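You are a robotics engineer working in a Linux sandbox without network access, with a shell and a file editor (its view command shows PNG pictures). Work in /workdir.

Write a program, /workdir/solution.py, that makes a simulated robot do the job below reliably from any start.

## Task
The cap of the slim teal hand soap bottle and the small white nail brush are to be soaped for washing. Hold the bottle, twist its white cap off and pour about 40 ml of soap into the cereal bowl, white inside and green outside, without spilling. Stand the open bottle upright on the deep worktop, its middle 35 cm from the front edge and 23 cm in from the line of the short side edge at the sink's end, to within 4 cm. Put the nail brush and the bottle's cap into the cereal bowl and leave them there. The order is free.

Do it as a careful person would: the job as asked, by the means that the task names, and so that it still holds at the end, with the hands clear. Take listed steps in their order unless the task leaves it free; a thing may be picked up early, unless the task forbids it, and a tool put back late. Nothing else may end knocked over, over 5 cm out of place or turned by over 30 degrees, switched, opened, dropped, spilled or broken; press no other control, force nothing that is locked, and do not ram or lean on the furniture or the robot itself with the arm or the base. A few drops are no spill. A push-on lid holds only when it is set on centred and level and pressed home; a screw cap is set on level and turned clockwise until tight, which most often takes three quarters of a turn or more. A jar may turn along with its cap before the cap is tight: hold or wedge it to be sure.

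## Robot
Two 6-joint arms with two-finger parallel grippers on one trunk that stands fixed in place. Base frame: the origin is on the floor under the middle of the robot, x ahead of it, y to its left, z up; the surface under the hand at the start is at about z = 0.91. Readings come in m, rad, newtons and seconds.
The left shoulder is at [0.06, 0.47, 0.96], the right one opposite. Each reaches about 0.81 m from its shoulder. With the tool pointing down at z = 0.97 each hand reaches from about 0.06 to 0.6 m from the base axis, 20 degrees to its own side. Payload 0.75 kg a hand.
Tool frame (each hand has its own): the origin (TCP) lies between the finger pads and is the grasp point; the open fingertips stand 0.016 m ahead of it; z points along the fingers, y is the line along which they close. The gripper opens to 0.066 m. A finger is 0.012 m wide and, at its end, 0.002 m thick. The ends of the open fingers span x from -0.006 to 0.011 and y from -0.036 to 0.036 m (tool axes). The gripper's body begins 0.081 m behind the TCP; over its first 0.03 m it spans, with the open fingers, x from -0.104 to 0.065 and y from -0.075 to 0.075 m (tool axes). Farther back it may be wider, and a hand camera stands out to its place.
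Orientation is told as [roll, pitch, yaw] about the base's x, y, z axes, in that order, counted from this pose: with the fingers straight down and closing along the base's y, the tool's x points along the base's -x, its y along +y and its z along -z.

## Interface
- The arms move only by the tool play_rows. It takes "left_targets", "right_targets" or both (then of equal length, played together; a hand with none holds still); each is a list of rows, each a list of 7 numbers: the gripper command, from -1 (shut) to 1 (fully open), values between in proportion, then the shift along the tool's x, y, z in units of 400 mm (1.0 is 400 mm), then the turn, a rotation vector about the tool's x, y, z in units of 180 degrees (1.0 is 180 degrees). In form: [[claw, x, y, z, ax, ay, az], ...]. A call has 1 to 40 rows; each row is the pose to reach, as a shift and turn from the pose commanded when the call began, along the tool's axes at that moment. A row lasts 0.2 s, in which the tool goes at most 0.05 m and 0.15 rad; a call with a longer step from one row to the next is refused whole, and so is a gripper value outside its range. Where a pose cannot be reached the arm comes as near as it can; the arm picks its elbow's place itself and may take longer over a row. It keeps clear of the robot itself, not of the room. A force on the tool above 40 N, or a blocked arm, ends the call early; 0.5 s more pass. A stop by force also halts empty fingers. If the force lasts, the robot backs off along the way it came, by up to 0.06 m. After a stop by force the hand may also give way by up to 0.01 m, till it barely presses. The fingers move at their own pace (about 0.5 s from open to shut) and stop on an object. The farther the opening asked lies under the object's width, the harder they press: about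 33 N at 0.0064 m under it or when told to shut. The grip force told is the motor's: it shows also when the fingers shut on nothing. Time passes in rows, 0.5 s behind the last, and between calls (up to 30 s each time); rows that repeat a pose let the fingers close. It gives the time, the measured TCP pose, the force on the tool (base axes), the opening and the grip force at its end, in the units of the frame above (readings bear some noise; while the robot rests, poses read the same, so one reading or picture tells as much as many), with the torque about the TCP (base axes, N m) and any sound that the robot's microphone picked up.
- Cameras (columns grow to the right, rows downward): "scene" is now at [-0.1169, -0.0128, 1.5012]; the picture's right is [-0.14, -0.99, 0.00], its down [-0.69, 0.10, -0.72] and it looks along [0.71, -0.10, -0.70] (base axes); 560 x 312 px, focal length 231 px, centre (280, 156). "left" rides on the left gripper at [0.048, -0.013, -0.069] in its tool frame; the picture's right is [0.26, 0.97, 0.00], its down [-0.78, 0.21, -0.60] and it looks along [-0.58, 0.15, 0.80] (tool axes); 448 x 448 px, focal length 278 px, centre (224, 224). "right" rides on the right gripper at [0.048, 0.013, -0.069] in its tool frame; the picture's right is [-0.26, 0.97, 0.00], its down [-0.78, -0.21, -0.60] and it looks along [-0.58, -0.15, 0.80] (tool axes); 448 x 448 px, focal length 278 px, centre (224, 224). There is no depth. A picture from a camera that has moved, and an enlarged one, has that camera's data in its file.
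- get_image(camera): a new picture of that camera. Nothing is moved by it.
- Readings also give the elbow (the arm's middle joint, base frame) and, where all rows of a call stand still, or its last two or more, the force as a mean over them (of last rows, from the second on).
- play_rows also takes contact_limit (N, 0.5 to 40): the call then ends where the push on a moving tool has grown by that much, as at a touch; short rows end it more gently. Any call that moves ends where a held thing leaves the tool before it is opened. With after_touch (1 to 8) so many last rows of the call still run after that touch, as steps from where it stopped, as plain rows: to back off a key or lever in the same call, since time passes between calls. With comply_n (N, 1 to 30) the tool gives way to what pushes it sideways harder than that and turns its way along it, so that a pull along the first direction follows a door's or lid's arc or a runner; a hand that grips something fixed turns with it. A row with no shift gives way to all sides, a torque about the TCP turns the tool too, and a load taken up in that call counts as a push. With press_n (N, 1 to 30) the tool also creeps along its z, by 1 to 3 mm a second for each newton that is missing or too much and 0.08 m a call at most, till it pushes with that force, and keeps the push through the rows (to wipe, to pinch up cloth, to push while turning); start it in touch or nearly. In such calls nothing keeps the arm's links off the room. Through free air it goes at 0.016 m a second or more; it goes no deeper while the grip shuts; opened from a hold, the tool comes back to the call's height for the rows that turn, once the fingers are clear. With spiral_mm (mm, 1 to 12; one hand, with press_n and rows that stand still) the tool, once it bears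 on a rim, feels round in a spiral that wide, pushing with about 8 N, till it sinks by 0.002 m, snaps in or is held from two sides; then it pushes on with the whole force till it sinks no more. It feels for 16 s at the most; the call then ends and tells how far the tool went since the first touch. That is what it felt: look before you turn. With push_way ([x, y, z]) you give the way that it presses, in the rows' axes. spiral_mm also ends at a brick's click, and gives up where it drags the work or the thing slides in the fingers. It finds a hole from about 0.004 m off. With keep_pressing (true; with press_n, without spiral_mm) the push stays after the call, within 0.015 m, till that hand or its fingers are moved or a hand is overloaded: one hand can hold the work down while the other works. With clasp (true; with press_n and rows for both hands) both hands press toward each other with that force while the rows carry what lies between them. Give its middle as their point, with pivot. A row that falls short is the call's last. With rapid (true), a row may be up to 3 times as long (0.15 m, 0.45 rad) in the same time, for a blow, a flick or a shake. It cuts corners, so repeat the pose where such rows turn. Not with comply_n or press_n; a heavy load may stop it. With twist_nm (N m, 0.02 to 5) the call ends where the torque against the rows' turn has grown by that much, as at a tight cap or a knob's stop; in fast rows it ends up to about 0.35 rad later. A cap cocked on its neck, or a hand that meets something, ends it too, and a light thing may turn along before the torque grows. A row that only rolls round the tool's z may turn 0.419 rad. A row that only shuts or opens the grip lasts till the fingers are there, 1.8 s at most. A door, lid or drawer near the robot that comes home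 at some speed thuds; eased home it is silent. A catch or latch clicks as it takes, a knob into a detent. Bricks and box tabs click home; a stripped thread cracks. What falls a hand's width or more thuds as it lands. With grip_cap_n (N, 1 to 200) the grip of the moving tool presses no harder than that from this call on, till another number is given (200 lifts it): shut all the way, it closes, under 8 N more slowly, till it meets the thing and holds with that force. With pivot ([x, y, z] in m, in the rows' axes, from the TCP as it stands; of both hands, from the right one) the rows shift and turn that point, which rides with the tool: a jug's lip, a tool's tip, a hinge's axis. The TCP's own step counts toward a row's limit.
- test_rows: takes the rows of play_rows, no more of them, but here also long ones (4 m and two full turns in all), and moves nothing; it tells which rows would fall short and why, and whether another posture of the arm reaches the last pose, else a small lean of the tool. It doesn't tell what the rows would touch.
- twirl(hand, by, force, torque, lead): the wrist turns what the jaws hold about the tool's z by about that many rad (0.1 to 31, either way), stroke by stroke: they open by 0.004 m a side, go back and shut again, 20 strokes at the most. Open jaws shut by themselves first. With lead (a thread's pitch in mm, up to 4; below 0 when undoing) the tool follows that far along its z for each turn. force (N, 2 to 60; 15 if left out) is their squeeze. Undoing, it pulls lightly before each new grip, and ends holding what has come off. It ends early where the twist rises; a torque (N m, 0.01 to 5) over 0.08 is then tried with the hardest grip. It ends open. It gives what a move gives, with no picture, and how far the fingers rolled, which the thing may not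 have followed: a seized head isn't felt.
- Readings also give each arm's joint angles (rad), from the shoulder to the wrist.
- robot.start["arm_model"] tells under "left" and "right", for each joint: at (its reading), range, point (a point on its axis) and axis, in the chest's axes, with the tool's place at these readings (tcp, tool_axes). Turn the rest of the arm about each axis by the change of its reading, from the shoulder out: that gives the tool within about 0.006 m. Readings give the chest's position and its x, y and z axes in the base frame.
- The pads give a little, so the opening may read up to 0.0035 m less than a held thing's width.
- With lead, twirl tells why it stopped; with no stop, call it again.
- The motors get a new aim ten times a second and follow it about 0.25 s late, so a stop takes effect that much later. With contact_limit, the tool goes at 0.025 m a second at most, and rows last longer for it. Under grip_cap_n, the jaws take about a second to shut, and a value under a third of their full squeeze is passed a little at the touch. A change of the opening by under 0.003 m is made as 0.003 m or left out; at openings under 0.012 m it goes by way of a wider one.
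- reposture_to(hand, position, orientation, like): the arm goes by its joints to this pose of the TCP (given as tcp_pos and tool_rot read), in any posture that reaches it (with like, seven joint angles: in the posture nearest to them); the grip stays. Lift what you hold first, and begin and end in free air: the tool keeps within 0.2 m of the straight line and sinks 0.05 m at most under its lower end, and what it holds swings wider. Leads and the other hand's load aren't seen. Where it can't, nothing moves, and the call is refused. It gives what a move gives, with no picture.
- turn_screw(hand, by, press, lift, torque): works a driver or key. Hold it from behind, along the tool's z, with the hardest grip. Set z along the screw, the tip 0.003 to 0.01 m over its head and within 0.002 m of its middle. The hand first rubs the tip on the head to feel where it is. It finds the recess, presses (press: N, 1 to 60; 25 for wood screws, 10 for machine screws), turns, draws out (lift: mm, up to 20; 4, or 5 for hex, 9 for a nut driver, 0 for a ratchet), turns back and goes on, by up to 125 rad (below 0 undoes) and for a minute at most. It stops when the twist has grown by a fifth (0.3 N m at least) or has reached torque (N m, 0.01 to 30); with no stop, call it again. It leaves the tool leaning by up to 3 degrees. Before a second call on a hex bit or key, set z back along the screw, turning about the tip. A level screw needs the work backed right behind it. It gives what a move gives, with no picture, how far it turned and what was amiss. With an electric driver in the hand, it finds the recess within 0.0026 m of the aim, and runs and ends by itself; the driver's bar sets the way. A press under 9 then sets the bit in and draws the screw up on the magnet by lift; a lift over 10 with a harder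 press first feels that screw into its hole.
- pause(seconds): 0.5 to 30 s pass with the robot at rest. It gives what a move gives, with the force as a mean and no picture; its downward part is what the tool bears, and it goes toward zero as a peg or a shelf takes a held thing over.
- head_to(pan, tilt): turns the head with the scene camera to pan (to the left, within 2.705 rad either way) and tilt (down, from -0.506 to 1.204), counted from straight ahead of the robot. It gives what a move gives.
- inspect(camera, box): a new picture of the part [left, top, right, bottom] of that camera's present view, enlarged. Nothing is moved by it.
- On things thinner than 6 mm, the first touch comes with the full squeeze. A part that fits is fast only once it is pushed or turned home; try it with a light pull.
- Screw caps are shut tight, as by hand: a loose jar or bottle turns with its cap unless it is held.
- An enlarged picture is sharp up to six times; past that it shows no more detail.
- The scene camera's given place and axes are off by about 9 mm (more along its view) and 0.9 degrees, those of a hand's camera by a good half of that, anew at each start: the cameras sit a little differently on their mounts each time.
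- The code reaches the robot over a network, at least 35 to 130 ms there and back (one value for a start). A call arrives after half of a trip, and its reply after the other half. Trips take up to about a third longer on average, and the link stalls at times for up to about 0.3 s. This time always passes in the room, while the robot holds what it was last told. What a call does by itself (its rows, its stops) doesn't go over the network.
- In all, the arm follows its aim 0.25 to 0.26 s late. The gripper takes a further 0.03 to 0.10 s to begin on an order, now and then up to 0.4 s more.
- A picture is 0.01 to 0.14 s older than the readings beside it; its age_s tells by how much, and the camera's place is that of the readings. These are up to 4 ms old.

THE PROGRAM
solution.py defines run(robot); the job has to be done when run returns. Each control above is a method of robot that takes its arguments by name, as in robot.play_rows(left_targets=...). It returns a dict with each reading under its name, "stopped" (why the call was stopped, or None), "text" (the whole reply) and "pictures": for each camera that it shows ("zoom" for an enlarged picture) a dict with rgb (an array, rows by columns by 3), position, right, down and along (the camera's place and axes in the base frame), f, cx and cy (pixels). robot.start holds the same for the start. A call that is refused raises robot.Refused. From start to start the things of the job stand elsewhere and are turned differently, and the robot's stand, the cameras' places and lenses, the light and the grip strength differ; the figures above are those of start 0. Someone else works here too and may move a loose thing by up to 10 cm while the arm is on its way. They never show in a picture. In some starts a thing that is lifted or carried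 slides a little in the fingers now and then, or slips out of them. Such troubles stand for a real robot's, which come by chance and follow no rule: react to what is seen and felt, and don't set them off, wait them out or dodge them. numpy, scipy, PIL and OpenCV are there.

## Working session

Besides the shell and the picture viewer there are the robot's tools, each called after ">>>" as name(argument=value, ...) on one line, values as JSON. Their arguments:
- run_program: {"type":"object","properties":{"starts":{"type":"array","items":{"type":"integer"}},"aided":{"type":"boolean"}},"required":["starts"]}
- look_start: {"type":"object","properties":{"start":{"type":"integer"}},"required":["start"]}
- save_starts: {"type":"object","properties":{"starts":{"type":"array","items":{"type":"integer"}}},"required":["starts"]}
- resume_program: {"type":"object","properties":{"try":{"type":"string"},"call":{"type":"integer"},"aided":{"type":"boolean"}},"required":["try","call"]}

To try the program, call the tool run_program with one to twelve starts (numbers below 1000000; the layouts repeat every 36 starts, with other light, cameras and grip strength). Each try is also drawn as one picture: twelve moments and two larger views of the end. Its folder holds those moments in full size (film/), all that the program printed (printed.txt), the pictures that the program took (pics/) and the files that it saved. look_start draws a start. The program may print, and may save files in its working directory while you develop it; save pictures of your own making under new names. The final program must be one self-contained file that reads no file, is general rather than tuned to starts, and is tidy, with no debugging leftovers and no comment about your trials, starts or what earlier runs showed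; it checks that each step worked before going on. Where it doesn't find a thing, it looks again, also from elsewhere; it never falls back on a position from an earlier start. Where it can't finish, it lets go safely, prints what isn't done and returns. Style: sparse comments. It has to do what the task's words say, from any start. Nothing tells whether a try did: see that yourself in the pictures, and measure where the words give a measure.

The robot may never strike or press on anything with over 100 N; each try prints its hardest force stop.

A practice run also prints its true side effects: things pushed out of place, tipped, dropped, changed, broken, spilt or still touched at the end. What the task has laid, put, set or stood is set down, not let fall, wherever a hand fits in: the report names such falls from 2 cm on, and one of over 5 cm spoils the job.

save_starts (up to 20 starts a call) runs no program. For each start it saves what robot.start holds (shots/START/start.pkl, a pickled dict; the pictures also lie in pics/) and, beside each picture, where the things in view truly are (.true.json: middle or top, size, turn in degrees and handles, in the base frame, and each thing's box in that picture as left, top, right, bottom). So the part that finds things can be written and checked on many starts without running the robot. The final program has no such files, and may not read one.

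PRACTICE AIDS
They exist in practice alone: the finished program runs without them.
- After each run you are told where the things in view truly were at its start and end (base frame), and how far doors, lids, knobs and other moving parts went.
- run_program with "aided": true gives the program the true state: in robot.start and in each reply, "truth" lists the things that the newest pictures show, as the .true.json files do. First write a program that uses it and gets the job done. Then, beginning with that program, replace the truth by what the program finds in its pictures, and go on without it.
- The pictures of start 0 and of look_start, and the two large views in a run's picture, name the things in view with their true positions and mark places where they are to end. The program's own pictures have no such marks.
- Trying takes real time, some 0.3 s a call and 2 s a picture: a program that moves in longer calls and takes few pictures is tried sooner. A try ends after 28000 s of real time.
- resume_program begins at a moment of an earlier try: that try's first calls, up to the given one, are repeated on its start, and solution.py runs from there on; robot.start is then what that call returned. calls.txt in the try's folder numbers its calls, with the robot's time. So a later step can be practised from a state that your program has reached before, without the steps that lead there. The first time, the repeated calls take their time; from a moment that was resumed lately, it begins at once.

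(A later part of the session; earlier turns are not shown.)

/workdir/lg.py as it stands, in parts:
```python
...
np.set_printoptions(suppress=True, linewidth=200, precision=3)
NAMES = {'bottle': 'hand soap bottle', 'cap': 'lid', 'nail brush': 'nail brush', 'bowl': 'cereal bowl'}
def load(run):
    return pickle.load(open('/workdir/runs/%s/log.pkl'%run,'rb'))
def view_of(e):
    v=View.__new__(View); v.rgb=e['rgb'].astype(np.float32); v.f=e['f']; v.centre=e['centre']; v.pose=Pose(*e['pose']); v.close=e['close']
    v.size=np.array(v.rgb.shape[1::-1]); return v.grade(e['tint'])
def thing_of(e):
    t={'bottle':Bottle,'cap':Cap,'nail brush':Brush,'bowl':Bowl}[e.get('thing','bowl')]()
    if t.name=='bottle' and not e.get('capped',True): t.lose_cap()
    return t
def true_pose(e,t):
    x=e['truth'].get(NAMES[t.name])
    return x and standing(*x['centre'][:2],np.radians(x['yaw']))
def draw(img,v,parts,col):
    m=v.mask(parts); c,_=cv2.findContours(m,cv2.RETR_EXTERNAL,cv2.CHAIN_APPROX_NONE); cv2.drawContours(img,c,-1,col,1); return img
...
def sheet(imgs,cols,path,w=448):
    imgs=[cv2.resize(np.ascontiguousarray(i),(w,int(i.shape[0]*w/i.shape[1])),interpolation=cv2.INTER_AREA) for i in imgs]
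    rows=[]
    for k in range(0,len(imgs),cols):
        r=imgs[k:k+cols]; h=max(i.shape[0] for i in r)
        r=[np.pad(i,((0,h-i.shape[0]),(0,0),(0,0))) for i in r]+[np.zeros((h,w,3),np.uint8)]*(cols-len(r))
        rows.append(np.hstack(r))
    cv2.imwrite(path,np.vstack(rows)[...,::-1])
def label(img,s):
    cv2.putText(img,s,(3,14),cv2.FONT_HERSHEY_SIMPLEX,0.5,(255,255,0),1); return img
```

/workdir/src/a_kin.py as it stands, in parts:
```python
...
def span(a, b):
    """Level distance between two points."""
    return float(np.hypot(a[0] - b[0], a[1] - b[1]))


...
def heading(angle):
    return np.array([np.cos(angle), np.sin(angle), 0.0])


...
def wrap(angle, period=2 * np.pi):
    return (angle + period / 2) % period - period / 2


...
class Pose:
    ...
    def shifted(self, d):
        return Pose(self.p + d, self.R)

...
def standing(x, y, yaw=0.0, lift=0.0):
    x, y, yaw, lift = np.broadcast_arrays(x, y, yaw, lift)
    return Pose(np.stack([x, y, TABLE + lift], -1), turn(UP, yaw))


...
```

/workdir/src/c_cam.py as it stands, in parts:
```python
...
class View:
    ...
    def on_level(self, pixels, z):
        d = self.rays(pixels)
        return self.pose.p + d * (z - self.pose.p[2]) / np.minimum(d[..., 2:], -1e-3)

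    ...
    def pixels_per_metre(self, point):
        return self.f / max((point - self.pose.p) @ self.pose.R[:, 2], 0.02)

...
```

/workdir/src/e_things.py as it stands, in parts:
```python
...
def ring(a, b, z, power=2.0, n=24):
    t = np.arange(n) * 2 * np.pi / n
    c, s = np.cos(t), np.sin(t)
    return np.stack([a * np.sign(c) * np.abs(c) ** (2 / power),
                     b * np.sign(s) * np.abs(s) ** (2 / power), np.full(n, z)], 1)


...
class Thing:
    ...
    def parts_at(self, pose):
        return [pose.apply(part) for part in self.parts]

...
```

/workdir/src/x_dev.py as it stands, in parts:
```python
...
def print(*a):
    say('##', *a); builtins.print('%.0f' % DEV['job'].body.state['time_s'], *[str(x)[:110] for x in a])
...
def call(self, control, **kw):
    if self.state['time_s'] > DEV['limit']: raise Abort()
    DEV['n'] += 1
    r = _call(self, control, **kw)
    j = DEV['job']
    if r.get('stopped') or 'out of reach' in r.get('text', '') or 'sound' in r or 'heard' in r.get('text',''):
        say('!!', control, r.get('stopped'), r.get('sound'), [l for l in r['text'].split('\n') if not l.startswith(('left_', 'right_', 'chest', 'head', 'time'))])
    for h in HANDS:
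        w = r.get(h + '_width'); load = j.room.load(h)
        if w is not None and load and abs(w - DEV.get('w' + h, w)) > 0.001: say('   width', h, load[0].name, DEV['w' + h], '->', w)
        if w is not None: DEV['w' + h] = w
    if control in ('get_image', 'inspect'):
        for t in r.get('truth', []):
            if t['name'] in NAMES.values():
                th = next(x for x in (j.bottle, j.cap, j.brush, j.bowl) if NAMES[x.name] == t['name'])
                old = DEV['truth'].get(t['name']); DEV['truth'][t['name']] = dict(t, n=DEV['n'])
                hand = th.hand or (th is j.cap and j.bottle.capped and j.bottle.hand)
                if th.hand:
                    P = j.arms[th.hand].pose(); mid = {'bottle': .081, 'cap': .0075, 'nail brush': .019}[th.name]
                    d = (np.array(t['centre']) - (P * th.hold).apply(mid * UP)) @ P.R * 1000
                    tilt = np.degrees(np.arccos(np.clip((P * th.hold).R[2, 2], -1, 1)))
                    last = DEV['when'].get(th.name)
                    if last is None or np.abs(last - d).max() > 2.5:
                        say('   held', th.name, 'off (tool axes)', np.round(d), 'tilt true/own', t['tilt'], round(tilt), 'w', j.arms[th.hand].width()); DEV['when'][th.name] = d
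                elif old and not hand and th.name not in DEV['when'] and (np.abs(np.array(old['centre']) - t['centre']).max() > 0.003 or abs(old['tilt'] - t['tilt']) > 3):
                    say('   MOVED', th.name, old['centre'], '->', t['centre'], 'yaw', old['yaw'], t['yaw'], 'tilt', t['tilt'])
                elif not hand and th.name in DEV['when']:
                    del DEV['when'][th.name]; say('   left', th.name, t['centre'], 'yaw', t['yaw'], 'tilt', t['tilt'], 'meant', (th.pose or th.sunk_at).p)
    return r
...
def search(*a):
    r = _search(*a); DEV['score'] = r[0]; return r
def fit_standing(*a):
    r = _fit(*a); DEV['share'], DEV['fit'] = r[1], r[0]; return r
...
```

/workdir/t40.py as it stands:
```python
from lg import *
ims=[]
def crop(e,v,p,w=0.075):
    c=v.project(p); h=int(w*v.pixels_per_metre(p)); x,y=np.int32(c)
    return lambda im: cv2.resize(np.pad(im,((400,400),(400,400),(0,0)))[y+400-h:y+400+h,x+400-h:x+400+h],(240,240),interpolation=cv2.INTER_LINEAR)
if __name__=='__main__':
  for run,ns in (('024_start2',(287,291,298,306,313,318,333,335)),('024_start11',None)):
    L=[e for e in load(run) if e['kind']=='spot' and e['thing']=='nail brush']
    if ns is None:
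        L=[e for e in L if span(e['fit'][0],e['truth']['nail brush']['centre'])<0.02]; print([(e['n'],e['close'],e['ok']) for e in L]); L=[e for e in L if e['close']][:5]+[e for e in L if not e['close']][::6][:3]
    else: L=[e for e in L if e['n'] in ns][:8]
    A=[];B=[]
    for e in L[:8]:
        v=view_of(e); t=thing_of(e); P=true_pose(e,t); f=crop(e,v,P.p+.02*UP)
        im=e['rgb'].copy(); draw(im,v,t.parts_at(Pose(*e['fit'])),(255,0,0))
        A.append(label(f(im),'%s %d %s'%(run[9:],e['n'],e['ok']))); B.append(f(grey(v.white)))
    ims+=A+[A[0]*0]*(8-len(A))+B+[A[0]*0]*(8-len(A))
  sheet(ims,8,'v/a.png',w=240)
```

View /workdir/v/a.png

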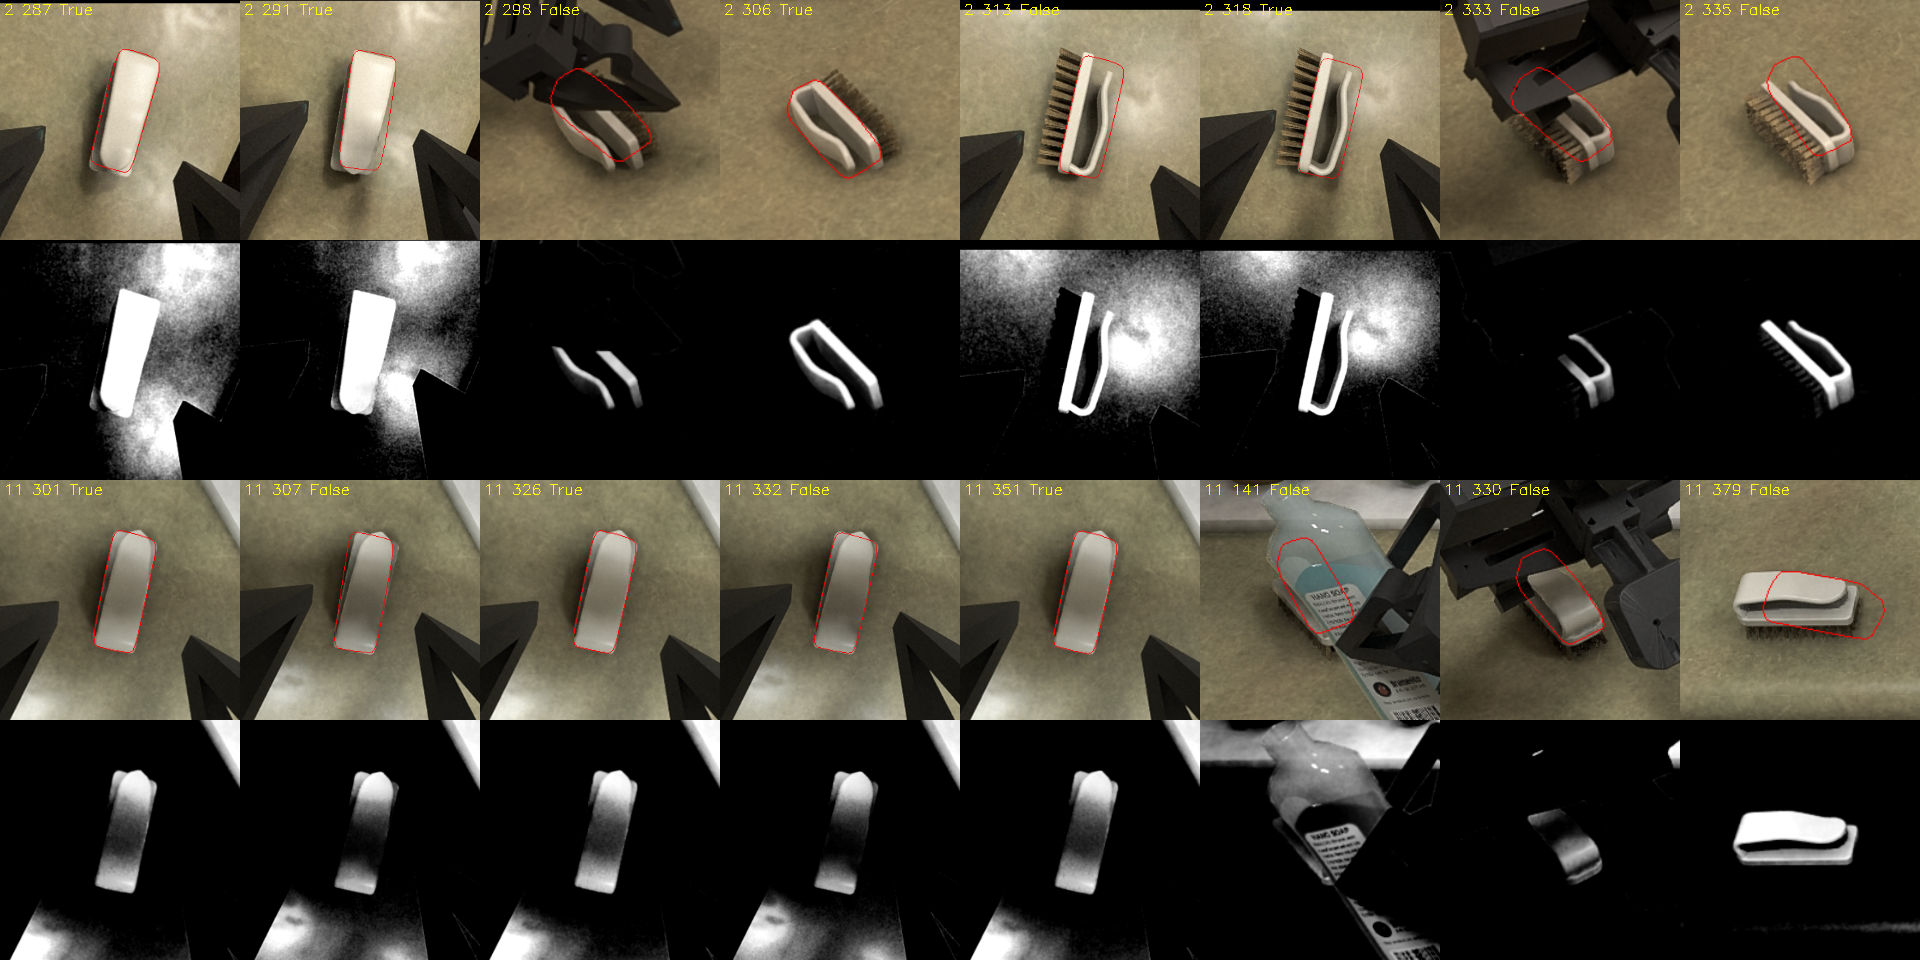

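```bash
cd /workdir; for r in runs/022_* runs/024_*; do echo "== $r"; grep -E "held bottle|seat|width .* bottle|grip .* 0.0 0.02[6-9]|> pour|> uncap|> stand_b" $r/dev.txt | sed -E 's/\[ *[0-9]+ +[0-9.]+\] +//; s/held bottle off \(tool axes\)/H/; s/tilt true\/own//; s/lag.*//; s/ +/ /g; s/\. / /g; s/\.\]/]/' | tr '\n' '|' | cut -c1-900; echo; done 2>/dev/null | head -60
```

```text
== runs/022_start0
> uncap|grip right 0.0 0.028 |H [ 1 -3 -0] 2 1 w 0.028|> pour|H [ 4 -1 -2] 44 45 w 0.0277|> stand_bottle|grip left 0.0 0.0269 |grip right 0.0 0.0269 |

== runs/022_start1
> uncap|grip right 0.0 0.0278 |H [ 1 -2 2] 1 1 w 0.0278|H [-1 -5 -2] 11 11 w 0.0278|> pour|H [2 0 2] 1 0 w 0.0278|H [ 2 -4 0] 1 0 w 0.0278|H [ 5 -3 1] 45 45 w 0.0278|H [ 6 -1 1] 79 79 w 0.0278|> stand_bottle|H [ 1 -3 1] 1 1 w 0.0278|grip right 0.0 0.027 |

== runs/022_start10
> uncap|grip left 0.0 0.0277 |H [ 3 -6 -4] 0 1 w 0.0277|> pour|H [ 7 2 -10] 3 1 w 0.0273|H [ 6 -7 -5] 3 0 w 0.0268|H [ 1 -5 -7] 45 45 w 0.0268|H [-0 -2 -8] 70 70 w 0.0268|> stand_bottle|H [ 5 -7 -5] 4 0 w 0.0266|H [ 7 -2 -11] 4 1 w 0.0268|grip left 0.0 0.0268 |

== runs/022_start11
> uncap|grip left 0.0 0.0288 |H [-7 -3 -0] 1 2 w 0.0288|H [-6 -0 -3] 1 1 w 0.0288|grip right 0.0 0.0285 |H [28 1 14] 1 0 w 0.0292|width right bottle 0.0292 -> 0.0269|H [35 -1 19] 17 22 w 0.0268|> uncap|> uncap|> uncap|> uncap|

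== runs/022_start13
> uncap|grip right 0.0 0.0286 |H [-3 6 -1] 1 1 w 0.0286|> pour|H [-3 -2 -6] 2 1 w 0.0286|H [-2 3 -6] 0 0 w 0.0282|H [-5 1 -7] 60 60 w 0.0282|width right bottle 0.0281 -> 0.0271|> stand_bottle|H [ 1 3 -9] 3 0 w 0.0271|> stand_bottle|> stand_bottle|grip right 0.0 0.0269 |> stand_bottle|> stand_bottle|> stand_bottle|

== runs/022_start19
> uncap|grip left 0.0 0.0286 |H [ 1 1 -5] 1 1 w 0.0286|H [-1 -2 -4] 22 23 w 0.0286|> pour|H [ 1 4 -5] 2 1 w 0.0286|H [ 0 -3 -4] 2 0 w 0.0286|H [-4 -1 -5] 61 60 w 0.0286|H [-4 1 -4] 89 88 w 0.0282|> stand_bottle|H [-0 -4 -3] 3 1 w 0.0282|H [-0 3 -5] 1 1 w 0.0282|

== runs/022_start21
> uncap|grip left 0.0 0.0273 |H [ 8 5 -10] 1 1 w 0.0273|H [ 7 -11 -5] 2 1 w 0.027|grip left 0.0 0.0283 |H [ 1 -12 -7] 2 1 w 0.0283|H [ 8 -11 -5] 31 35 w 0.0279|> pour|H [16 2 -9] 4 0 w 0.0276|H [ 12 -11 -4] 4 0 w 0.0276|H [ 6 -7 -6] 45 45 w 0.0276|H [ 4 -4 -6] 60 60 w 0.0276|H [ 4 -2 -6] 74 73 w 0.0276|H [ 3 1 -7] 88 88 w 0.0276|H [ 3 -1 -6] 75 75 w 0.0274|H [ 12 -11 -4] 5 0 w 0.0274|> stand_bottle|grip left 0.0 0.0268 |> stand_bottle|grip left 0.0 0.0282 |H [ -0 -12 -4] 0 0 w 0.0282|H [ 2 -8 -9] 0 0 w 0.0282|

== runs/022_start24
> uncap|grip right 0.0 0.0281 |H [-0 5 -2] 2 1 w 0.0281|H [ 3 4 -2] 23 22 w 0.0281|> pour|H [ 5 1 -8] 1 0 w 0.0274|H [ 6 4 -6] 1 0 w 0.0274|H [ 2 3 -7] 45 45 w 0.0274|H [ 0 -0 -7] 85 86 w 0.0274|> stand_bottle|H [ 4 4 -6] 2 0 w 0.0271|H [ 4 -2 -7] 2 1 w 0.0271|grip right 0.0 0.0269 |

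== runs/022_start26
> uncap|grip left 0.0 0.028 |H [-2 3 1] 2 1 w 0.028|H [ 2 -0 -2] 34 34 w 0.028|> pour|H [ 1 3 -0] 1 0 w 0.028|H [ 0 -2 -2] 1 0 w 0.028|H [-1 1 -2] 60 60 w 0.028|> stand_bottle|grip left 0.0 0.0269 |

== runs/022_start28
> uncap|grip left 0.0 0.0283 |H [-1 -1 4] 2 1 w 0.0283|> pour|H [ 0 -1 -0] 2 1 w 0.0283|H [-0 0 3] 2 1 w 0.0283|> stand_bottle|grip left 0.0 0.0272 |

== runs/022_start3
> uncap|grip right 0.0 0.0276 |H [-1 -2 3] 1 1 w 0.0274|H [ 0 -4 1] 0 1 w 0.0274|grip right 0.0 0.028 |H [ 1 -4 3] 2 1 w 0.028|H [ 2 -5 -0] 12 11 w 0.028|> pour|H [ 3 -1 5] 1 1 w 0.028|H [ 3 -6 1] 1 0 w 0.028|H [ 8 -6 3] 45 45 w 0.028|H [10 -3 3] 76 75 w 0.028|H [ 2 -6 1] 1 1 w 0.0278|H [ 2 -0 5] 1 1 w 0.0278|> stand_bottle|H [ 3 -5 2] 1 1 w 0.0278|grip left 0.0 0.0268 |

== runs/022_start5
> uncap|grip right 0.0 0.0281 |H [-1 1 -5] 0 1 w 0.0281|H [-1 3 -1] 22 23 w 0.028|> pour|H [-2 1 -5] 1 1 w 0.028|H [-1 3 -2] 1 0 w 0.028|H [-4 0 -3] 59 60 w 0.028|H [-4 -2 -3] 89 89 w 0.028|> stand_bottle|H [-2 2 -2] 1 0 w 0.0278|grip right 0.0 0.0269 |

== runs/024_start11
> uncap|grip left 0.0 0.0283 |H [-0 -3 -0] 8 7 w 0.0283|> uncap|grip right 0.0 0.0283 |H [0 1 1] 23 23 w 0.0283|seat [-1 -0 5] deg 1 sure 0.35|> pour|H [ 7 -1 2] 1 0 w 0.0278|seat [ 4 -0 5] deg 1 sure 0.48|H [12 -1 2] 2 1 w 0.0274|> stand_bottle|H [18 2 3] 6 6 w 0.0265|grip left 0.0 0.0268 |

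== runs/024_start13
> uncap|grip right 0.0 0.0288 |H [ 1 4 -2] 22 22 w 0.0286|seat [-1 0 2] deg -3 sure 0.30|> pour|H [ 0 -4 -5] 1 1 w 0.0283|H [ 0 3 -4] 1 0 w 0.0283|seat [-4 0 -4] deg -0 sure 0.57|H [-1 -0 -4] 60 60 w 0.0283|H [-0 3 -5] 0 1 w 0.0283|> stand_bottle|seat [-3 0 -3] deg -1 sure 0.42|grip right 0.0 0.0269 |

== runs/024_start19
> uncap|grip left 0.0 0.0289 |H [-3 -3 -2] 19 20 w 0.0289|seat [-1 0 -1] deg -3 sure 0.60|> pour|H [-2 4 -4] 0 0 w 0.0286|H [-2 -4 -3] 0 0 w 0.0286|seat [ 4 -0 -3] deg -1 sure 0.60|H [-6 -5 -4] 44 45 w 0.0286|H [-8 -5 -4] 62 62 w 0.0286|H [-9 -2 -5] 87 88 w 0.0286|H [-2 -4 -2] 1 1 w 0.0286|> stand_bottle|H [-1 4 -6] 9 9 w 0.0286|grip left 0.0 0.0269 |grip right 0.0 0.0269 |

== runs/024_start2
> uncap|grip left 0.0 0.0286 |H [ 2 2 -1] 7 7 w 0.0286|H [ 5 2 -3] 20 23 w 0.0278|seat [ 0 -0 -5] deg -1 sure 0.77|> pour|width left bottle 0.0276 -> 0.0264|H [11 3 -2] 8 0 w 0.0264|H [11 2 -4] 8 0 w 0.0264|seat [ 5 0 -7] deg -8 sure 0.50|H [6 2 1] 8 8 w 0.0264|> pour|H [7 3 4] 1 1 w 0.0264|H [8 0 3] 1 1 w 0.0259|seat [ 7 0 10] deg -0 sure 0.18|grip left 0.0 0.0283 |H [-2 2 -3] 1 0 w 0.0283|seat [-8 -0 -3] deg -0 sure 0.44|H [ 1 1 -2] 65 64 w 0.0286|H [-2 2 -3] 0 1 w 0.0283|> stand_bottle|H [7 4 2] 6 6 w 0.0278|grip left 0.0 0.0271 |

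== runs/024_start21
> uncap|grip left 0.0 0.0265 |H [ 3 -12 -5] 1 0 w 0.0265|seat [ 9 -0 1] deg -1 sure 0.53|grip left 0.0 0.0283 |H [ 2 -12 -3] 34 35 w 0.0283|seat [ 4 -0 9] deg -2 sure 0.58|> pour|H [13 1 -7] 2 0 w 0.0278|H [ 10 -14 -3] 2 0 w 0.0278|seat [19 0 4] deg -3 sure 0.50|H [ -8 -14 -7] 2 3 w 0.0278|> pour|H [ -7 0 -12] 1 1 w 0.0278|H [-10 -15 -5] 1 0 w 0.0278|seat [-0 -0 0] deg 1 sure 0.60|H [-19 -11 -7] 45 45 w 0.0278|H [-23 -7 -8] 60 60 w 0.0278|H [-23 -5 -8] 68 68 w 0.0278|H [-24 -2 -9] 82 82 w 0.0278|H [-10 -15 -5] 1 1 w 0.0277|H [ 0 0 -10] 1 0 w 0.0272|> stand_bottle|grip left 0.0 0.0269 |> stand_bottle|grip left 0.0 0.0283 |H [ 3 -9 -12] 2 0 w 0.0283|seat [10 0 -4] deg -1 sure 0.58|

== runs/024_start29
> uncap|grip left 0.0 0.0284 |H [-2 8 -1] 22 23 w 0.0284|seat [ -8 0 -10] deg -0 sure 0.57|H [6 8 9] 22 23 w 0.0284|> uncap|H [ 3 2 17] 1 0 w 0.0284|grip right 0.0 0.0284 |H [ 3 -4 -1] 20 24 w 0.0281|seat [ 0 0 -0] deg -5 sure 0.33|> pour|H [ 9 -2 3] 6 0 w 0.0277|seat [ 2 -0 -3] deg -7 sure 0.58|> pour|H [14 -3 5] 1 0 w 0.0274|seat [ 8 -0 1] deg 0 sure 0.63|H [17 -2 5] 45 45 w 0.0274|H [18 0 6] 80 81 w 0.0274|H [16 -3 6] 2 0 w 0.0274|> stand_bottle|width right bottle 0.0274 -> 0.0263|H [19 -1 10] 8 6 w 0.0263|grip left 0.0 0.027 |grip right 0.0 0.0266 |

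== runs/024_start34
> uncap|grip left 0.0 0.0281 |H [ 1 -3 -0] 13 13 w 0.0281|seat [ 2 0 -1] deg 1 sure 0.51|> pour|H [ 6 1 -2] 2 0 w 0.0277|H [ 3 -2 -2] 3 0 w 0.0277|seat [ 7 0 -1] deg -3 sure 0.39|H [ 8 2 -4] 45 45 w 0.0274|> stand_bottle|H [10 0 -4] 6 0 w 0.0262|seat [11 0 -3] deg -6 sure 0.60|grip left 0.0 0.027 |grip right 0.0 0.027 |

== runs/024_start9
> uncap|grip right 0.0 0.0281 |H [-1 -1 -3] 11 12 w 0.0281|seat [ -2 0 -12] deg -0 sure 0.34|> pour|H [ 2 -2 -4] 2 0 w 0.0275|H [ 6 0 -7] 4 0 w 0.0259|seat [13 0 -1] deg -5 sure 0.60|width right bottle 0.0261 -> 0.025|H [ 10 1 -11] 64 66 w 0.025|> stand_bottle|seat [18 -0 -7] deg -9 sure 0.65|H [-6 0 -5] 8 9 w 0.0247|> stand_bottle|seat [ 0 -0 0] deg -2 sure 0.39|grip left 0.0 0.0268 |
```

```bash
cd /workdir; export OMP_NUM_THREADS=1; cat > t41.py <<'E'
from lg import *
import os
E=[]
for r in sorted(glob.glob('runs/02[0-4]_*/log.pkl')):
    for e in pickle.load(open(r,'rb')):
        if e.get('kind')=='spot' and e['close'] and e['thing'] in ('nail brush','cap') and 'tint' in e:
            t=e['truth'].get(NAMES[e['thing']])
            if t and span(e['near'],t['centre'])<0.02 and t['centre'][2]<0.935: e['run']=r[5:-8]; E.append(e)
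print(len(E))
pickle.dump(E,open('hb.pkl','wb'))
variants={'ww':(lambda v:v.white,lambda v:v.white),'wh':(lambda v:v.white,lambda v:v.hues),'ph':(lambda v:v.pale,lambda v:v.hues),'pp':(lambda v:v.pale,lambda v:v.pale),
 'wh2':(lambda v:v.white,lambda v:v.hues*np.float32([1,1,2.5])),'wb':(lambda v:v.white,lambda v:np.float32(v.blue*4+v.light*.5))}
res={k:[] for k in variants}
rng=np.random.default_rng(0)
for e in E:
    v=view_of(e); t=thing_of(e); P=true_pose(e,t); tilt=e['truth'][NAMES[t.name]]['tilt']
    if tilt>20: continue
    guess=standing(*e['near'][:2],P.yaw()+rng.normal()*.08)
    for k,(ev,ed) in variants.items():
        t.evidence,t.edges=ev,ed; out=[]
        for g in (guess,guess.shifted(0.06*heading(P.yaw()+np.pi/2*rng.choice([-1,1])))):
            sc,p=search(v,v.clear,t,g.p,.016,.004,[g.yaw()]); p,sh=fit_standing(v,t,p,g)
            d=(p.p-P.p)@P.R; out+=[sc,sh,d[0]*1000,d[1]*1000,np.degrees(wrap(p.yaw()-P.yaw(),np.pi))*(t.name!='cap')]
        res[k].append(out)
for k,r in res.items():
    r=np.array(r); print(k,len(r),'score',np.percentile(r[:,0],[0,10,50]),'share',np.percentile(r[:,1],[0,10,50]),'prod',np.percentile(r[:,0]*r[:,1],[0,5,10]),'err rms',np.sqrt((r[:,2:5]**2).mean(0)),'max',np.abs(r[:,2:5]).max(0),'| false score',np.percentile(r[:,5],[90,100]),'share',np.percentile(r[:,6],[90,100]),'prod',np.percentile(r[:,5]*r[:,6],[90,100]))
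E
python3 t41.py
```

```text
119
ww 87 score [0.238 0.427 0.716] share [0.339 0.437 0.638] prod [0.103 0.156 0.19 ] err rms [4.909 3.699 1.113] max [11.243  8.6    3.778] | false score [0.24  0.438] share [0.094 0.366] prod [0.007 0.16 ]
wh 87 score [0.238 0.427 0.716] share [0.611 0.78  0.864] prod [0.217 0.29  0.337] err rms [4.407 3.789 0.724] max [11.391  8.775  2.258] | false score [0.193 0.278] share [0.203 0.552] prod [0.015 0.121]
ph 87 score [0.407 0.558 0.832] share [0.611 0.78  0.867] prod [0.325 0.378 0.421] err rms [4.405 3.788 0.724] max [11.385  8.775  2.258] | false score [0.234 0.488] share [0.242 0.548] prod [0.018 0.176]
pp 87 score [0.407 0.558 0.832] share [0.416 0.642 0.798] prod [0.23  0.318 0.36 ] err rms [4.745 3.751 0.966] max [15.618  8.649  5.742] | false score [0.238 0.488] share [0.132 0.374] prod [0.013 0.182]
wh2 87 score [0.238 0.427 0.716] share [0.694 0.82  0.923] prod [0.233 0.311 0.353] err rms [4.465 3.775 0.715] max [11.19   8.75   2.455] | false score [0.206 0.438] share [0.319 0.516] prod [0.032 0.178]
wb 87 score [0.238 0.427 0.716] share [0.459 0.717 0.839] prod [0.211 0.25  0.284] err rms [4.324 3.779 0.547] max [11.249  8.757  1.679] | false score [0.234 0.438] share [0.12  0.368] prod [0.014 0.162]
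```

```bash
cd /workdir; export OMP_NUM_THREADS=1; cat > t42.py <<'E'
from lg import *
from t40 import crop
L=[e for e in load('024_start2') if e['kind']=='spot' and e['thing']=='nail brush' and e['n']>295]
def filled(v,im,d=0.013):
    k=int(d*v.pixels_per_metre(v.on_level(v.size/2,TABLE)))|1
    return cv2.morphologyEx(im,cv2.MORPH_CLOSE,cv2.getStructuringElement(cv2.MORPH_ELLIPSE,(k,k)))
LY=np.vstack([ring(0.035,0.011,z,5) for z in (0.003,0.028)])
ims=[];seen=set()
for e in L:
    v=view_of(e); t=thing_of(e); P=true_pose(e,t)
    true=span(e['fit'][0],P.p)<0.03
    key=(e['close'],true,tuple(np.round(e['fit'][0][:2]/.02)))
    if key in seen: continue
    seen.add(key)
    t.parts=[LY]
    out=[]
    for ev,ed in ((lambda v:filled(v,v.pale if v.close else v.white),)*2,(lambda v:filled(v,v.pale),)*2,(lambda v:filled(v,v.pale),lambda v:v.hues)):
        t.evidence,t.edges=ev,ed
        sc,p=search(v,v.clear,t,e['fit'][0],.024,.004,t.yaws); p,sh=fit_standing(v,t,p); d=(p.p-P.p)@P.R*1000
        out.append('%.2f x %.2f = %.2f (%4.0f %4.0f %3.0f)'%(sc,sh,sc*sh,d[0],d[1],np.degrees(wrap(p.yaw()-P.yaw(),np.pi))))
    print(e['n'],'hand' if e['close'] else 'head',true,*out)
    im=e['rgb'].copy(); draw(im,v,t.parts_at(p),(255,0,0)); ims.append(label(crop(e,v,p.p+.02*UP)(im),str(e['n'])))
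sheet(ims,8,'v/a.png',w=240)
E
python3 t42.py
```

```text
298 head True 0.30 x 0.37 = 0.11 (   3   -5 -15) 0.43 x 0.50 = 0.22 (   0   -4 -13) 0.43 x 0.81 = 0.35 (   0    5   5)
301 head False 0.57 x 0.46 = 0.26 ( 280   78  46) 0.69 x 0.50 = 0.34 ( 279   79  46) 0.69 x 0.66 = 0.45 ( 274   74  42)
302 head False 0.41 x 0.50 = 0.21 ( 221 -181 -43) 0.46 x 0.46 = 0.21 ( 221 -182 -43) 0.46 x 0.60 = 0.28 ( 221 -182 -42)
304 head True 0.36 x 0.43 = 0.15 (  10    0   3) 0.47 x 0.52 = 0.24 (  -0    5   4) 0.47 x 0.82 = 0.38 (  -0    5   5)
313 hand True 0.38 x 0.46 = 0.17 (  -2    3   0) 0.38 x 0.46 = 0.17 (  -2    3   0) 0.38 x 0.58 = 0.22 (  -2    3   1)
333 head True 0.29 x 0.38 = 0.11 (  -1   17 -20) 0.55 x 0.67 = 0.37 (  -1    7  -1) 0.55 x 0.85 = 0.47 (  -1    7   0)
335 head True 0.58 x 0.44 = 0.26 (  -1    6   3) 0.70 x 0.51 = 0.36 (  -1    8  -2) 0.70 x 0.79 = 0.56 (  -1    4   8)
338 head True 0.57 x 0.46 = 0.26 (  -2    5   5) 0.72 x 0.49 = 0.35 (  -1    4   7) 0.72 x 0.75 = 0.54 (  -0    4   7)
339 head False 0.46 x 0.38 = 0.17 (-449  -62 -43) 0.60 x 0.40 = 0.24 (-449  -62 -43) 0.60 x 0.48 = 0.28 (-457  -60 -76)
342 hand True 0.46 x 0.45 = 0.21 (   2   -1   6) 0.46 x 0.45 = 0.21 (   2   -1   6) 0.46 x 0.93 = 0.43 (   2   -4  15)
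342 hand False 0.68 x 0.60 = 0.41 (-229  -22  48) 0.68 x 0.60 = 0.41 (-229  -22  48) 0.68 x 0.62 = 0.42 (-229  -20  53)
342 hand False 0.69 x 0.56 = 0.39 (-245  -38  42) 0.69 x 0.56 = 0.39 (-245  -38  42) 0.69 x 0.63 = 0.43 (-243  -35  41)
345 head False 0.37 x 0.37 = 0.14 (-232  -16  47) 0.32 x 0.39 = 0.12 (-233  -18  48) 0.32 x 0.54 = 0.17 (-233  -17  48)
348 head False 0.37 x 0.39 = 0.14 (-301  -93  48) 0.39 x 0.41 = 0.16 (-302  -96  49) 0.39 x 0.56 = 0.22 (-304  -97  49)
352 head True 0.58 x 0.44 = 0.25 (  -2    6   4) 0.71 x 0.50 = 0.36 (  -1    6   3) 0.71 x 0.80 = 0.57 (  -1    4   7)
355 hand False 0.40 x 0.46 = 0.19 (-296  -93  47) 0.40 x 0.46 = 0.19 (-296  -93  47) 0.40 x 0.62 = 0.25 (-304  -91  47)
355 hand False 0.59 x 0.51 = 0.30 (-304  106  45) 0.59 x 0.51 = 0.30 (-304  106  45) 0.59 x 0.73 = 0.43 (-305  101  35)
355 hand False 0.31 x 0.42 = 0.13 (-246  -38  48) 0.31 x 0.42 = 0.13 (-246  -38  48) 0.31 x 0.50 = 0.15 (-244  -35  48)
355 hand False 0.31 x 0.39 = 0.12 (-362   14 -18) 0.31 x 0.39 = 0.12 (-362   14 -18) 0.31 x 0.60 = 0.18 (-362   17 -13)
357 hand False 0.19 x 0.00 = 0.00 (  83  154  76) 0.19 x 0.00 = 0.00 (  83  154  76) 0.19 x 0.00 = 0.00 (  85  153  77)
357 hand True 0.64 x 0.35 = 0.23 (   2    6  11) 0.64 x 0.35 = 0.23 (   2    6  11) 0.64 x 0.56 = 0.36 (   2    6  13)
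357 hand False 0.32 x 0.51 = 0.17 ( -83  338 -41) 0.32 x 0.51 = 0.17 ( -83  338 -41) 0.32 x 0.57 = 0.18 ( -82  335 -41)
357 hand True 0.61 x 0.39 = 0.24 (   2    4   4) 0.61 x 0.39 = 0.24 (   2    4   4) 0.61 x 0.53 = 0.33 (   2    5   4)
357 hand False 0.25 x 0.00 = 0.00 (-117  129 -12) 0.25 x 0.00 = 0.00 (-117  129 -12) 0.25 x 0.00 = 0.00 (-117  129 -12)
360 hand False 0.25 x 0.00 = 0.00 (  14   84  62) 0.25 x 0.00 = 0.00 (  14   84  62) 0.25 x 0.00 = 0.00 (  12   84  63)
363 hand False 0.34 x 0.40 = 0.14 (-206    4  46) 0.34 x 0.40 = 0.14 (-206    4  46) 0.34 x 0.52 = 0.18 (-208    8  34)
363 hand False 0.34 x 0.41 = 0.14 (-205    6  43) 0.34 x 0.41 = 0.14 (-205    6  43) 0.34 x 0.51 = 0.18 (-208    9  34)
363 hand False 0.32 x 0.43 = 0.14 (-364   16 -17) 0.32 x 0.43 = 0.14 (-364   16 -17) 0.32 x 0.47 = 0.15 (-366   19 -13)
365 hand False 0.62 x 0.38 = 0.24 (-278  117 -40) 0.62 x 0.38 = 0.24 (-278  117 -40) 0.62 x 0.63 = 0.39 (-281  116 -29)
365 hand False 0.32 x 0.35 = 0.11 (-343  -17  90) 0.32 x 0.35 = 0.11 (-343  -17  90) 0.32 x 0.60 = 0.19 (-345  -12  65)
368 hand False 0.44 x 0.49 = 0.22 (-132  181 -59) 0.44 x 0.49 = 0.22 (-132  181 -59) 0.44 x 0.75 = 0.33 (-135  176 -44)
368 hand False 0.27 x 0.42 = 0.11 ( -91  223 -35) 0.27 x 0.42 = 0.11 ( -91  223 -35) 0.27 x 0.49 = 0.13 ( -79  215 -20)
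375 head False 0.33 x 0.35 = 0.11 (-380   14 -26) 0.42 x 0.31 = 0.13 (-354  -17 -78) 0.42 x 0.47 = 0.20 (-354  -16 -79)
383 hand False 0.19 x 0.06 = 0.01 (  85  157  64) 0.19 x 0.06 = 0.01 (  85  157  64) 0.19 x 0.33 = 0.06 (  83  152  79)
386 hand False 0.28 x 0.47 = 0.13 ( -61  223  29) 0.28 x 0.47 = 0.13 ( -61  223  29) 0.28 x 0.60 = 0.17 ( -62  220  30)
391 hand False 0.40 x 0.46 = 0.18 (-201   49 -42) 0.40 x 0.46 = 0.18 (-201   49 -42) 0.40 x 0.63 = 0.25 (-204   51 -41)
394 hand False 0.11 x 0.34 = 0.04 (-268  116 -26) 0.11 x 0.34 = 0.04 (-268  116 -26) 0.11 x 0.54 = 0.06 (-271  112 -42)
420 hand False 0.26 x 0.33 = 0.09 ( -87  219 -27) 0.26 x 0.33 = 0.09 ( -87  219 -27) 0.26 x 0.49 = 0.13 ( -85  219 -31)
435 hand False 0.38 x 0.55 = 0.21 ( -92  376  74) 0.38 x 0.55 = 0.21 ( -92  376  74) 0.38 x 0.59 = 0.23 ( -93  376  74)
```

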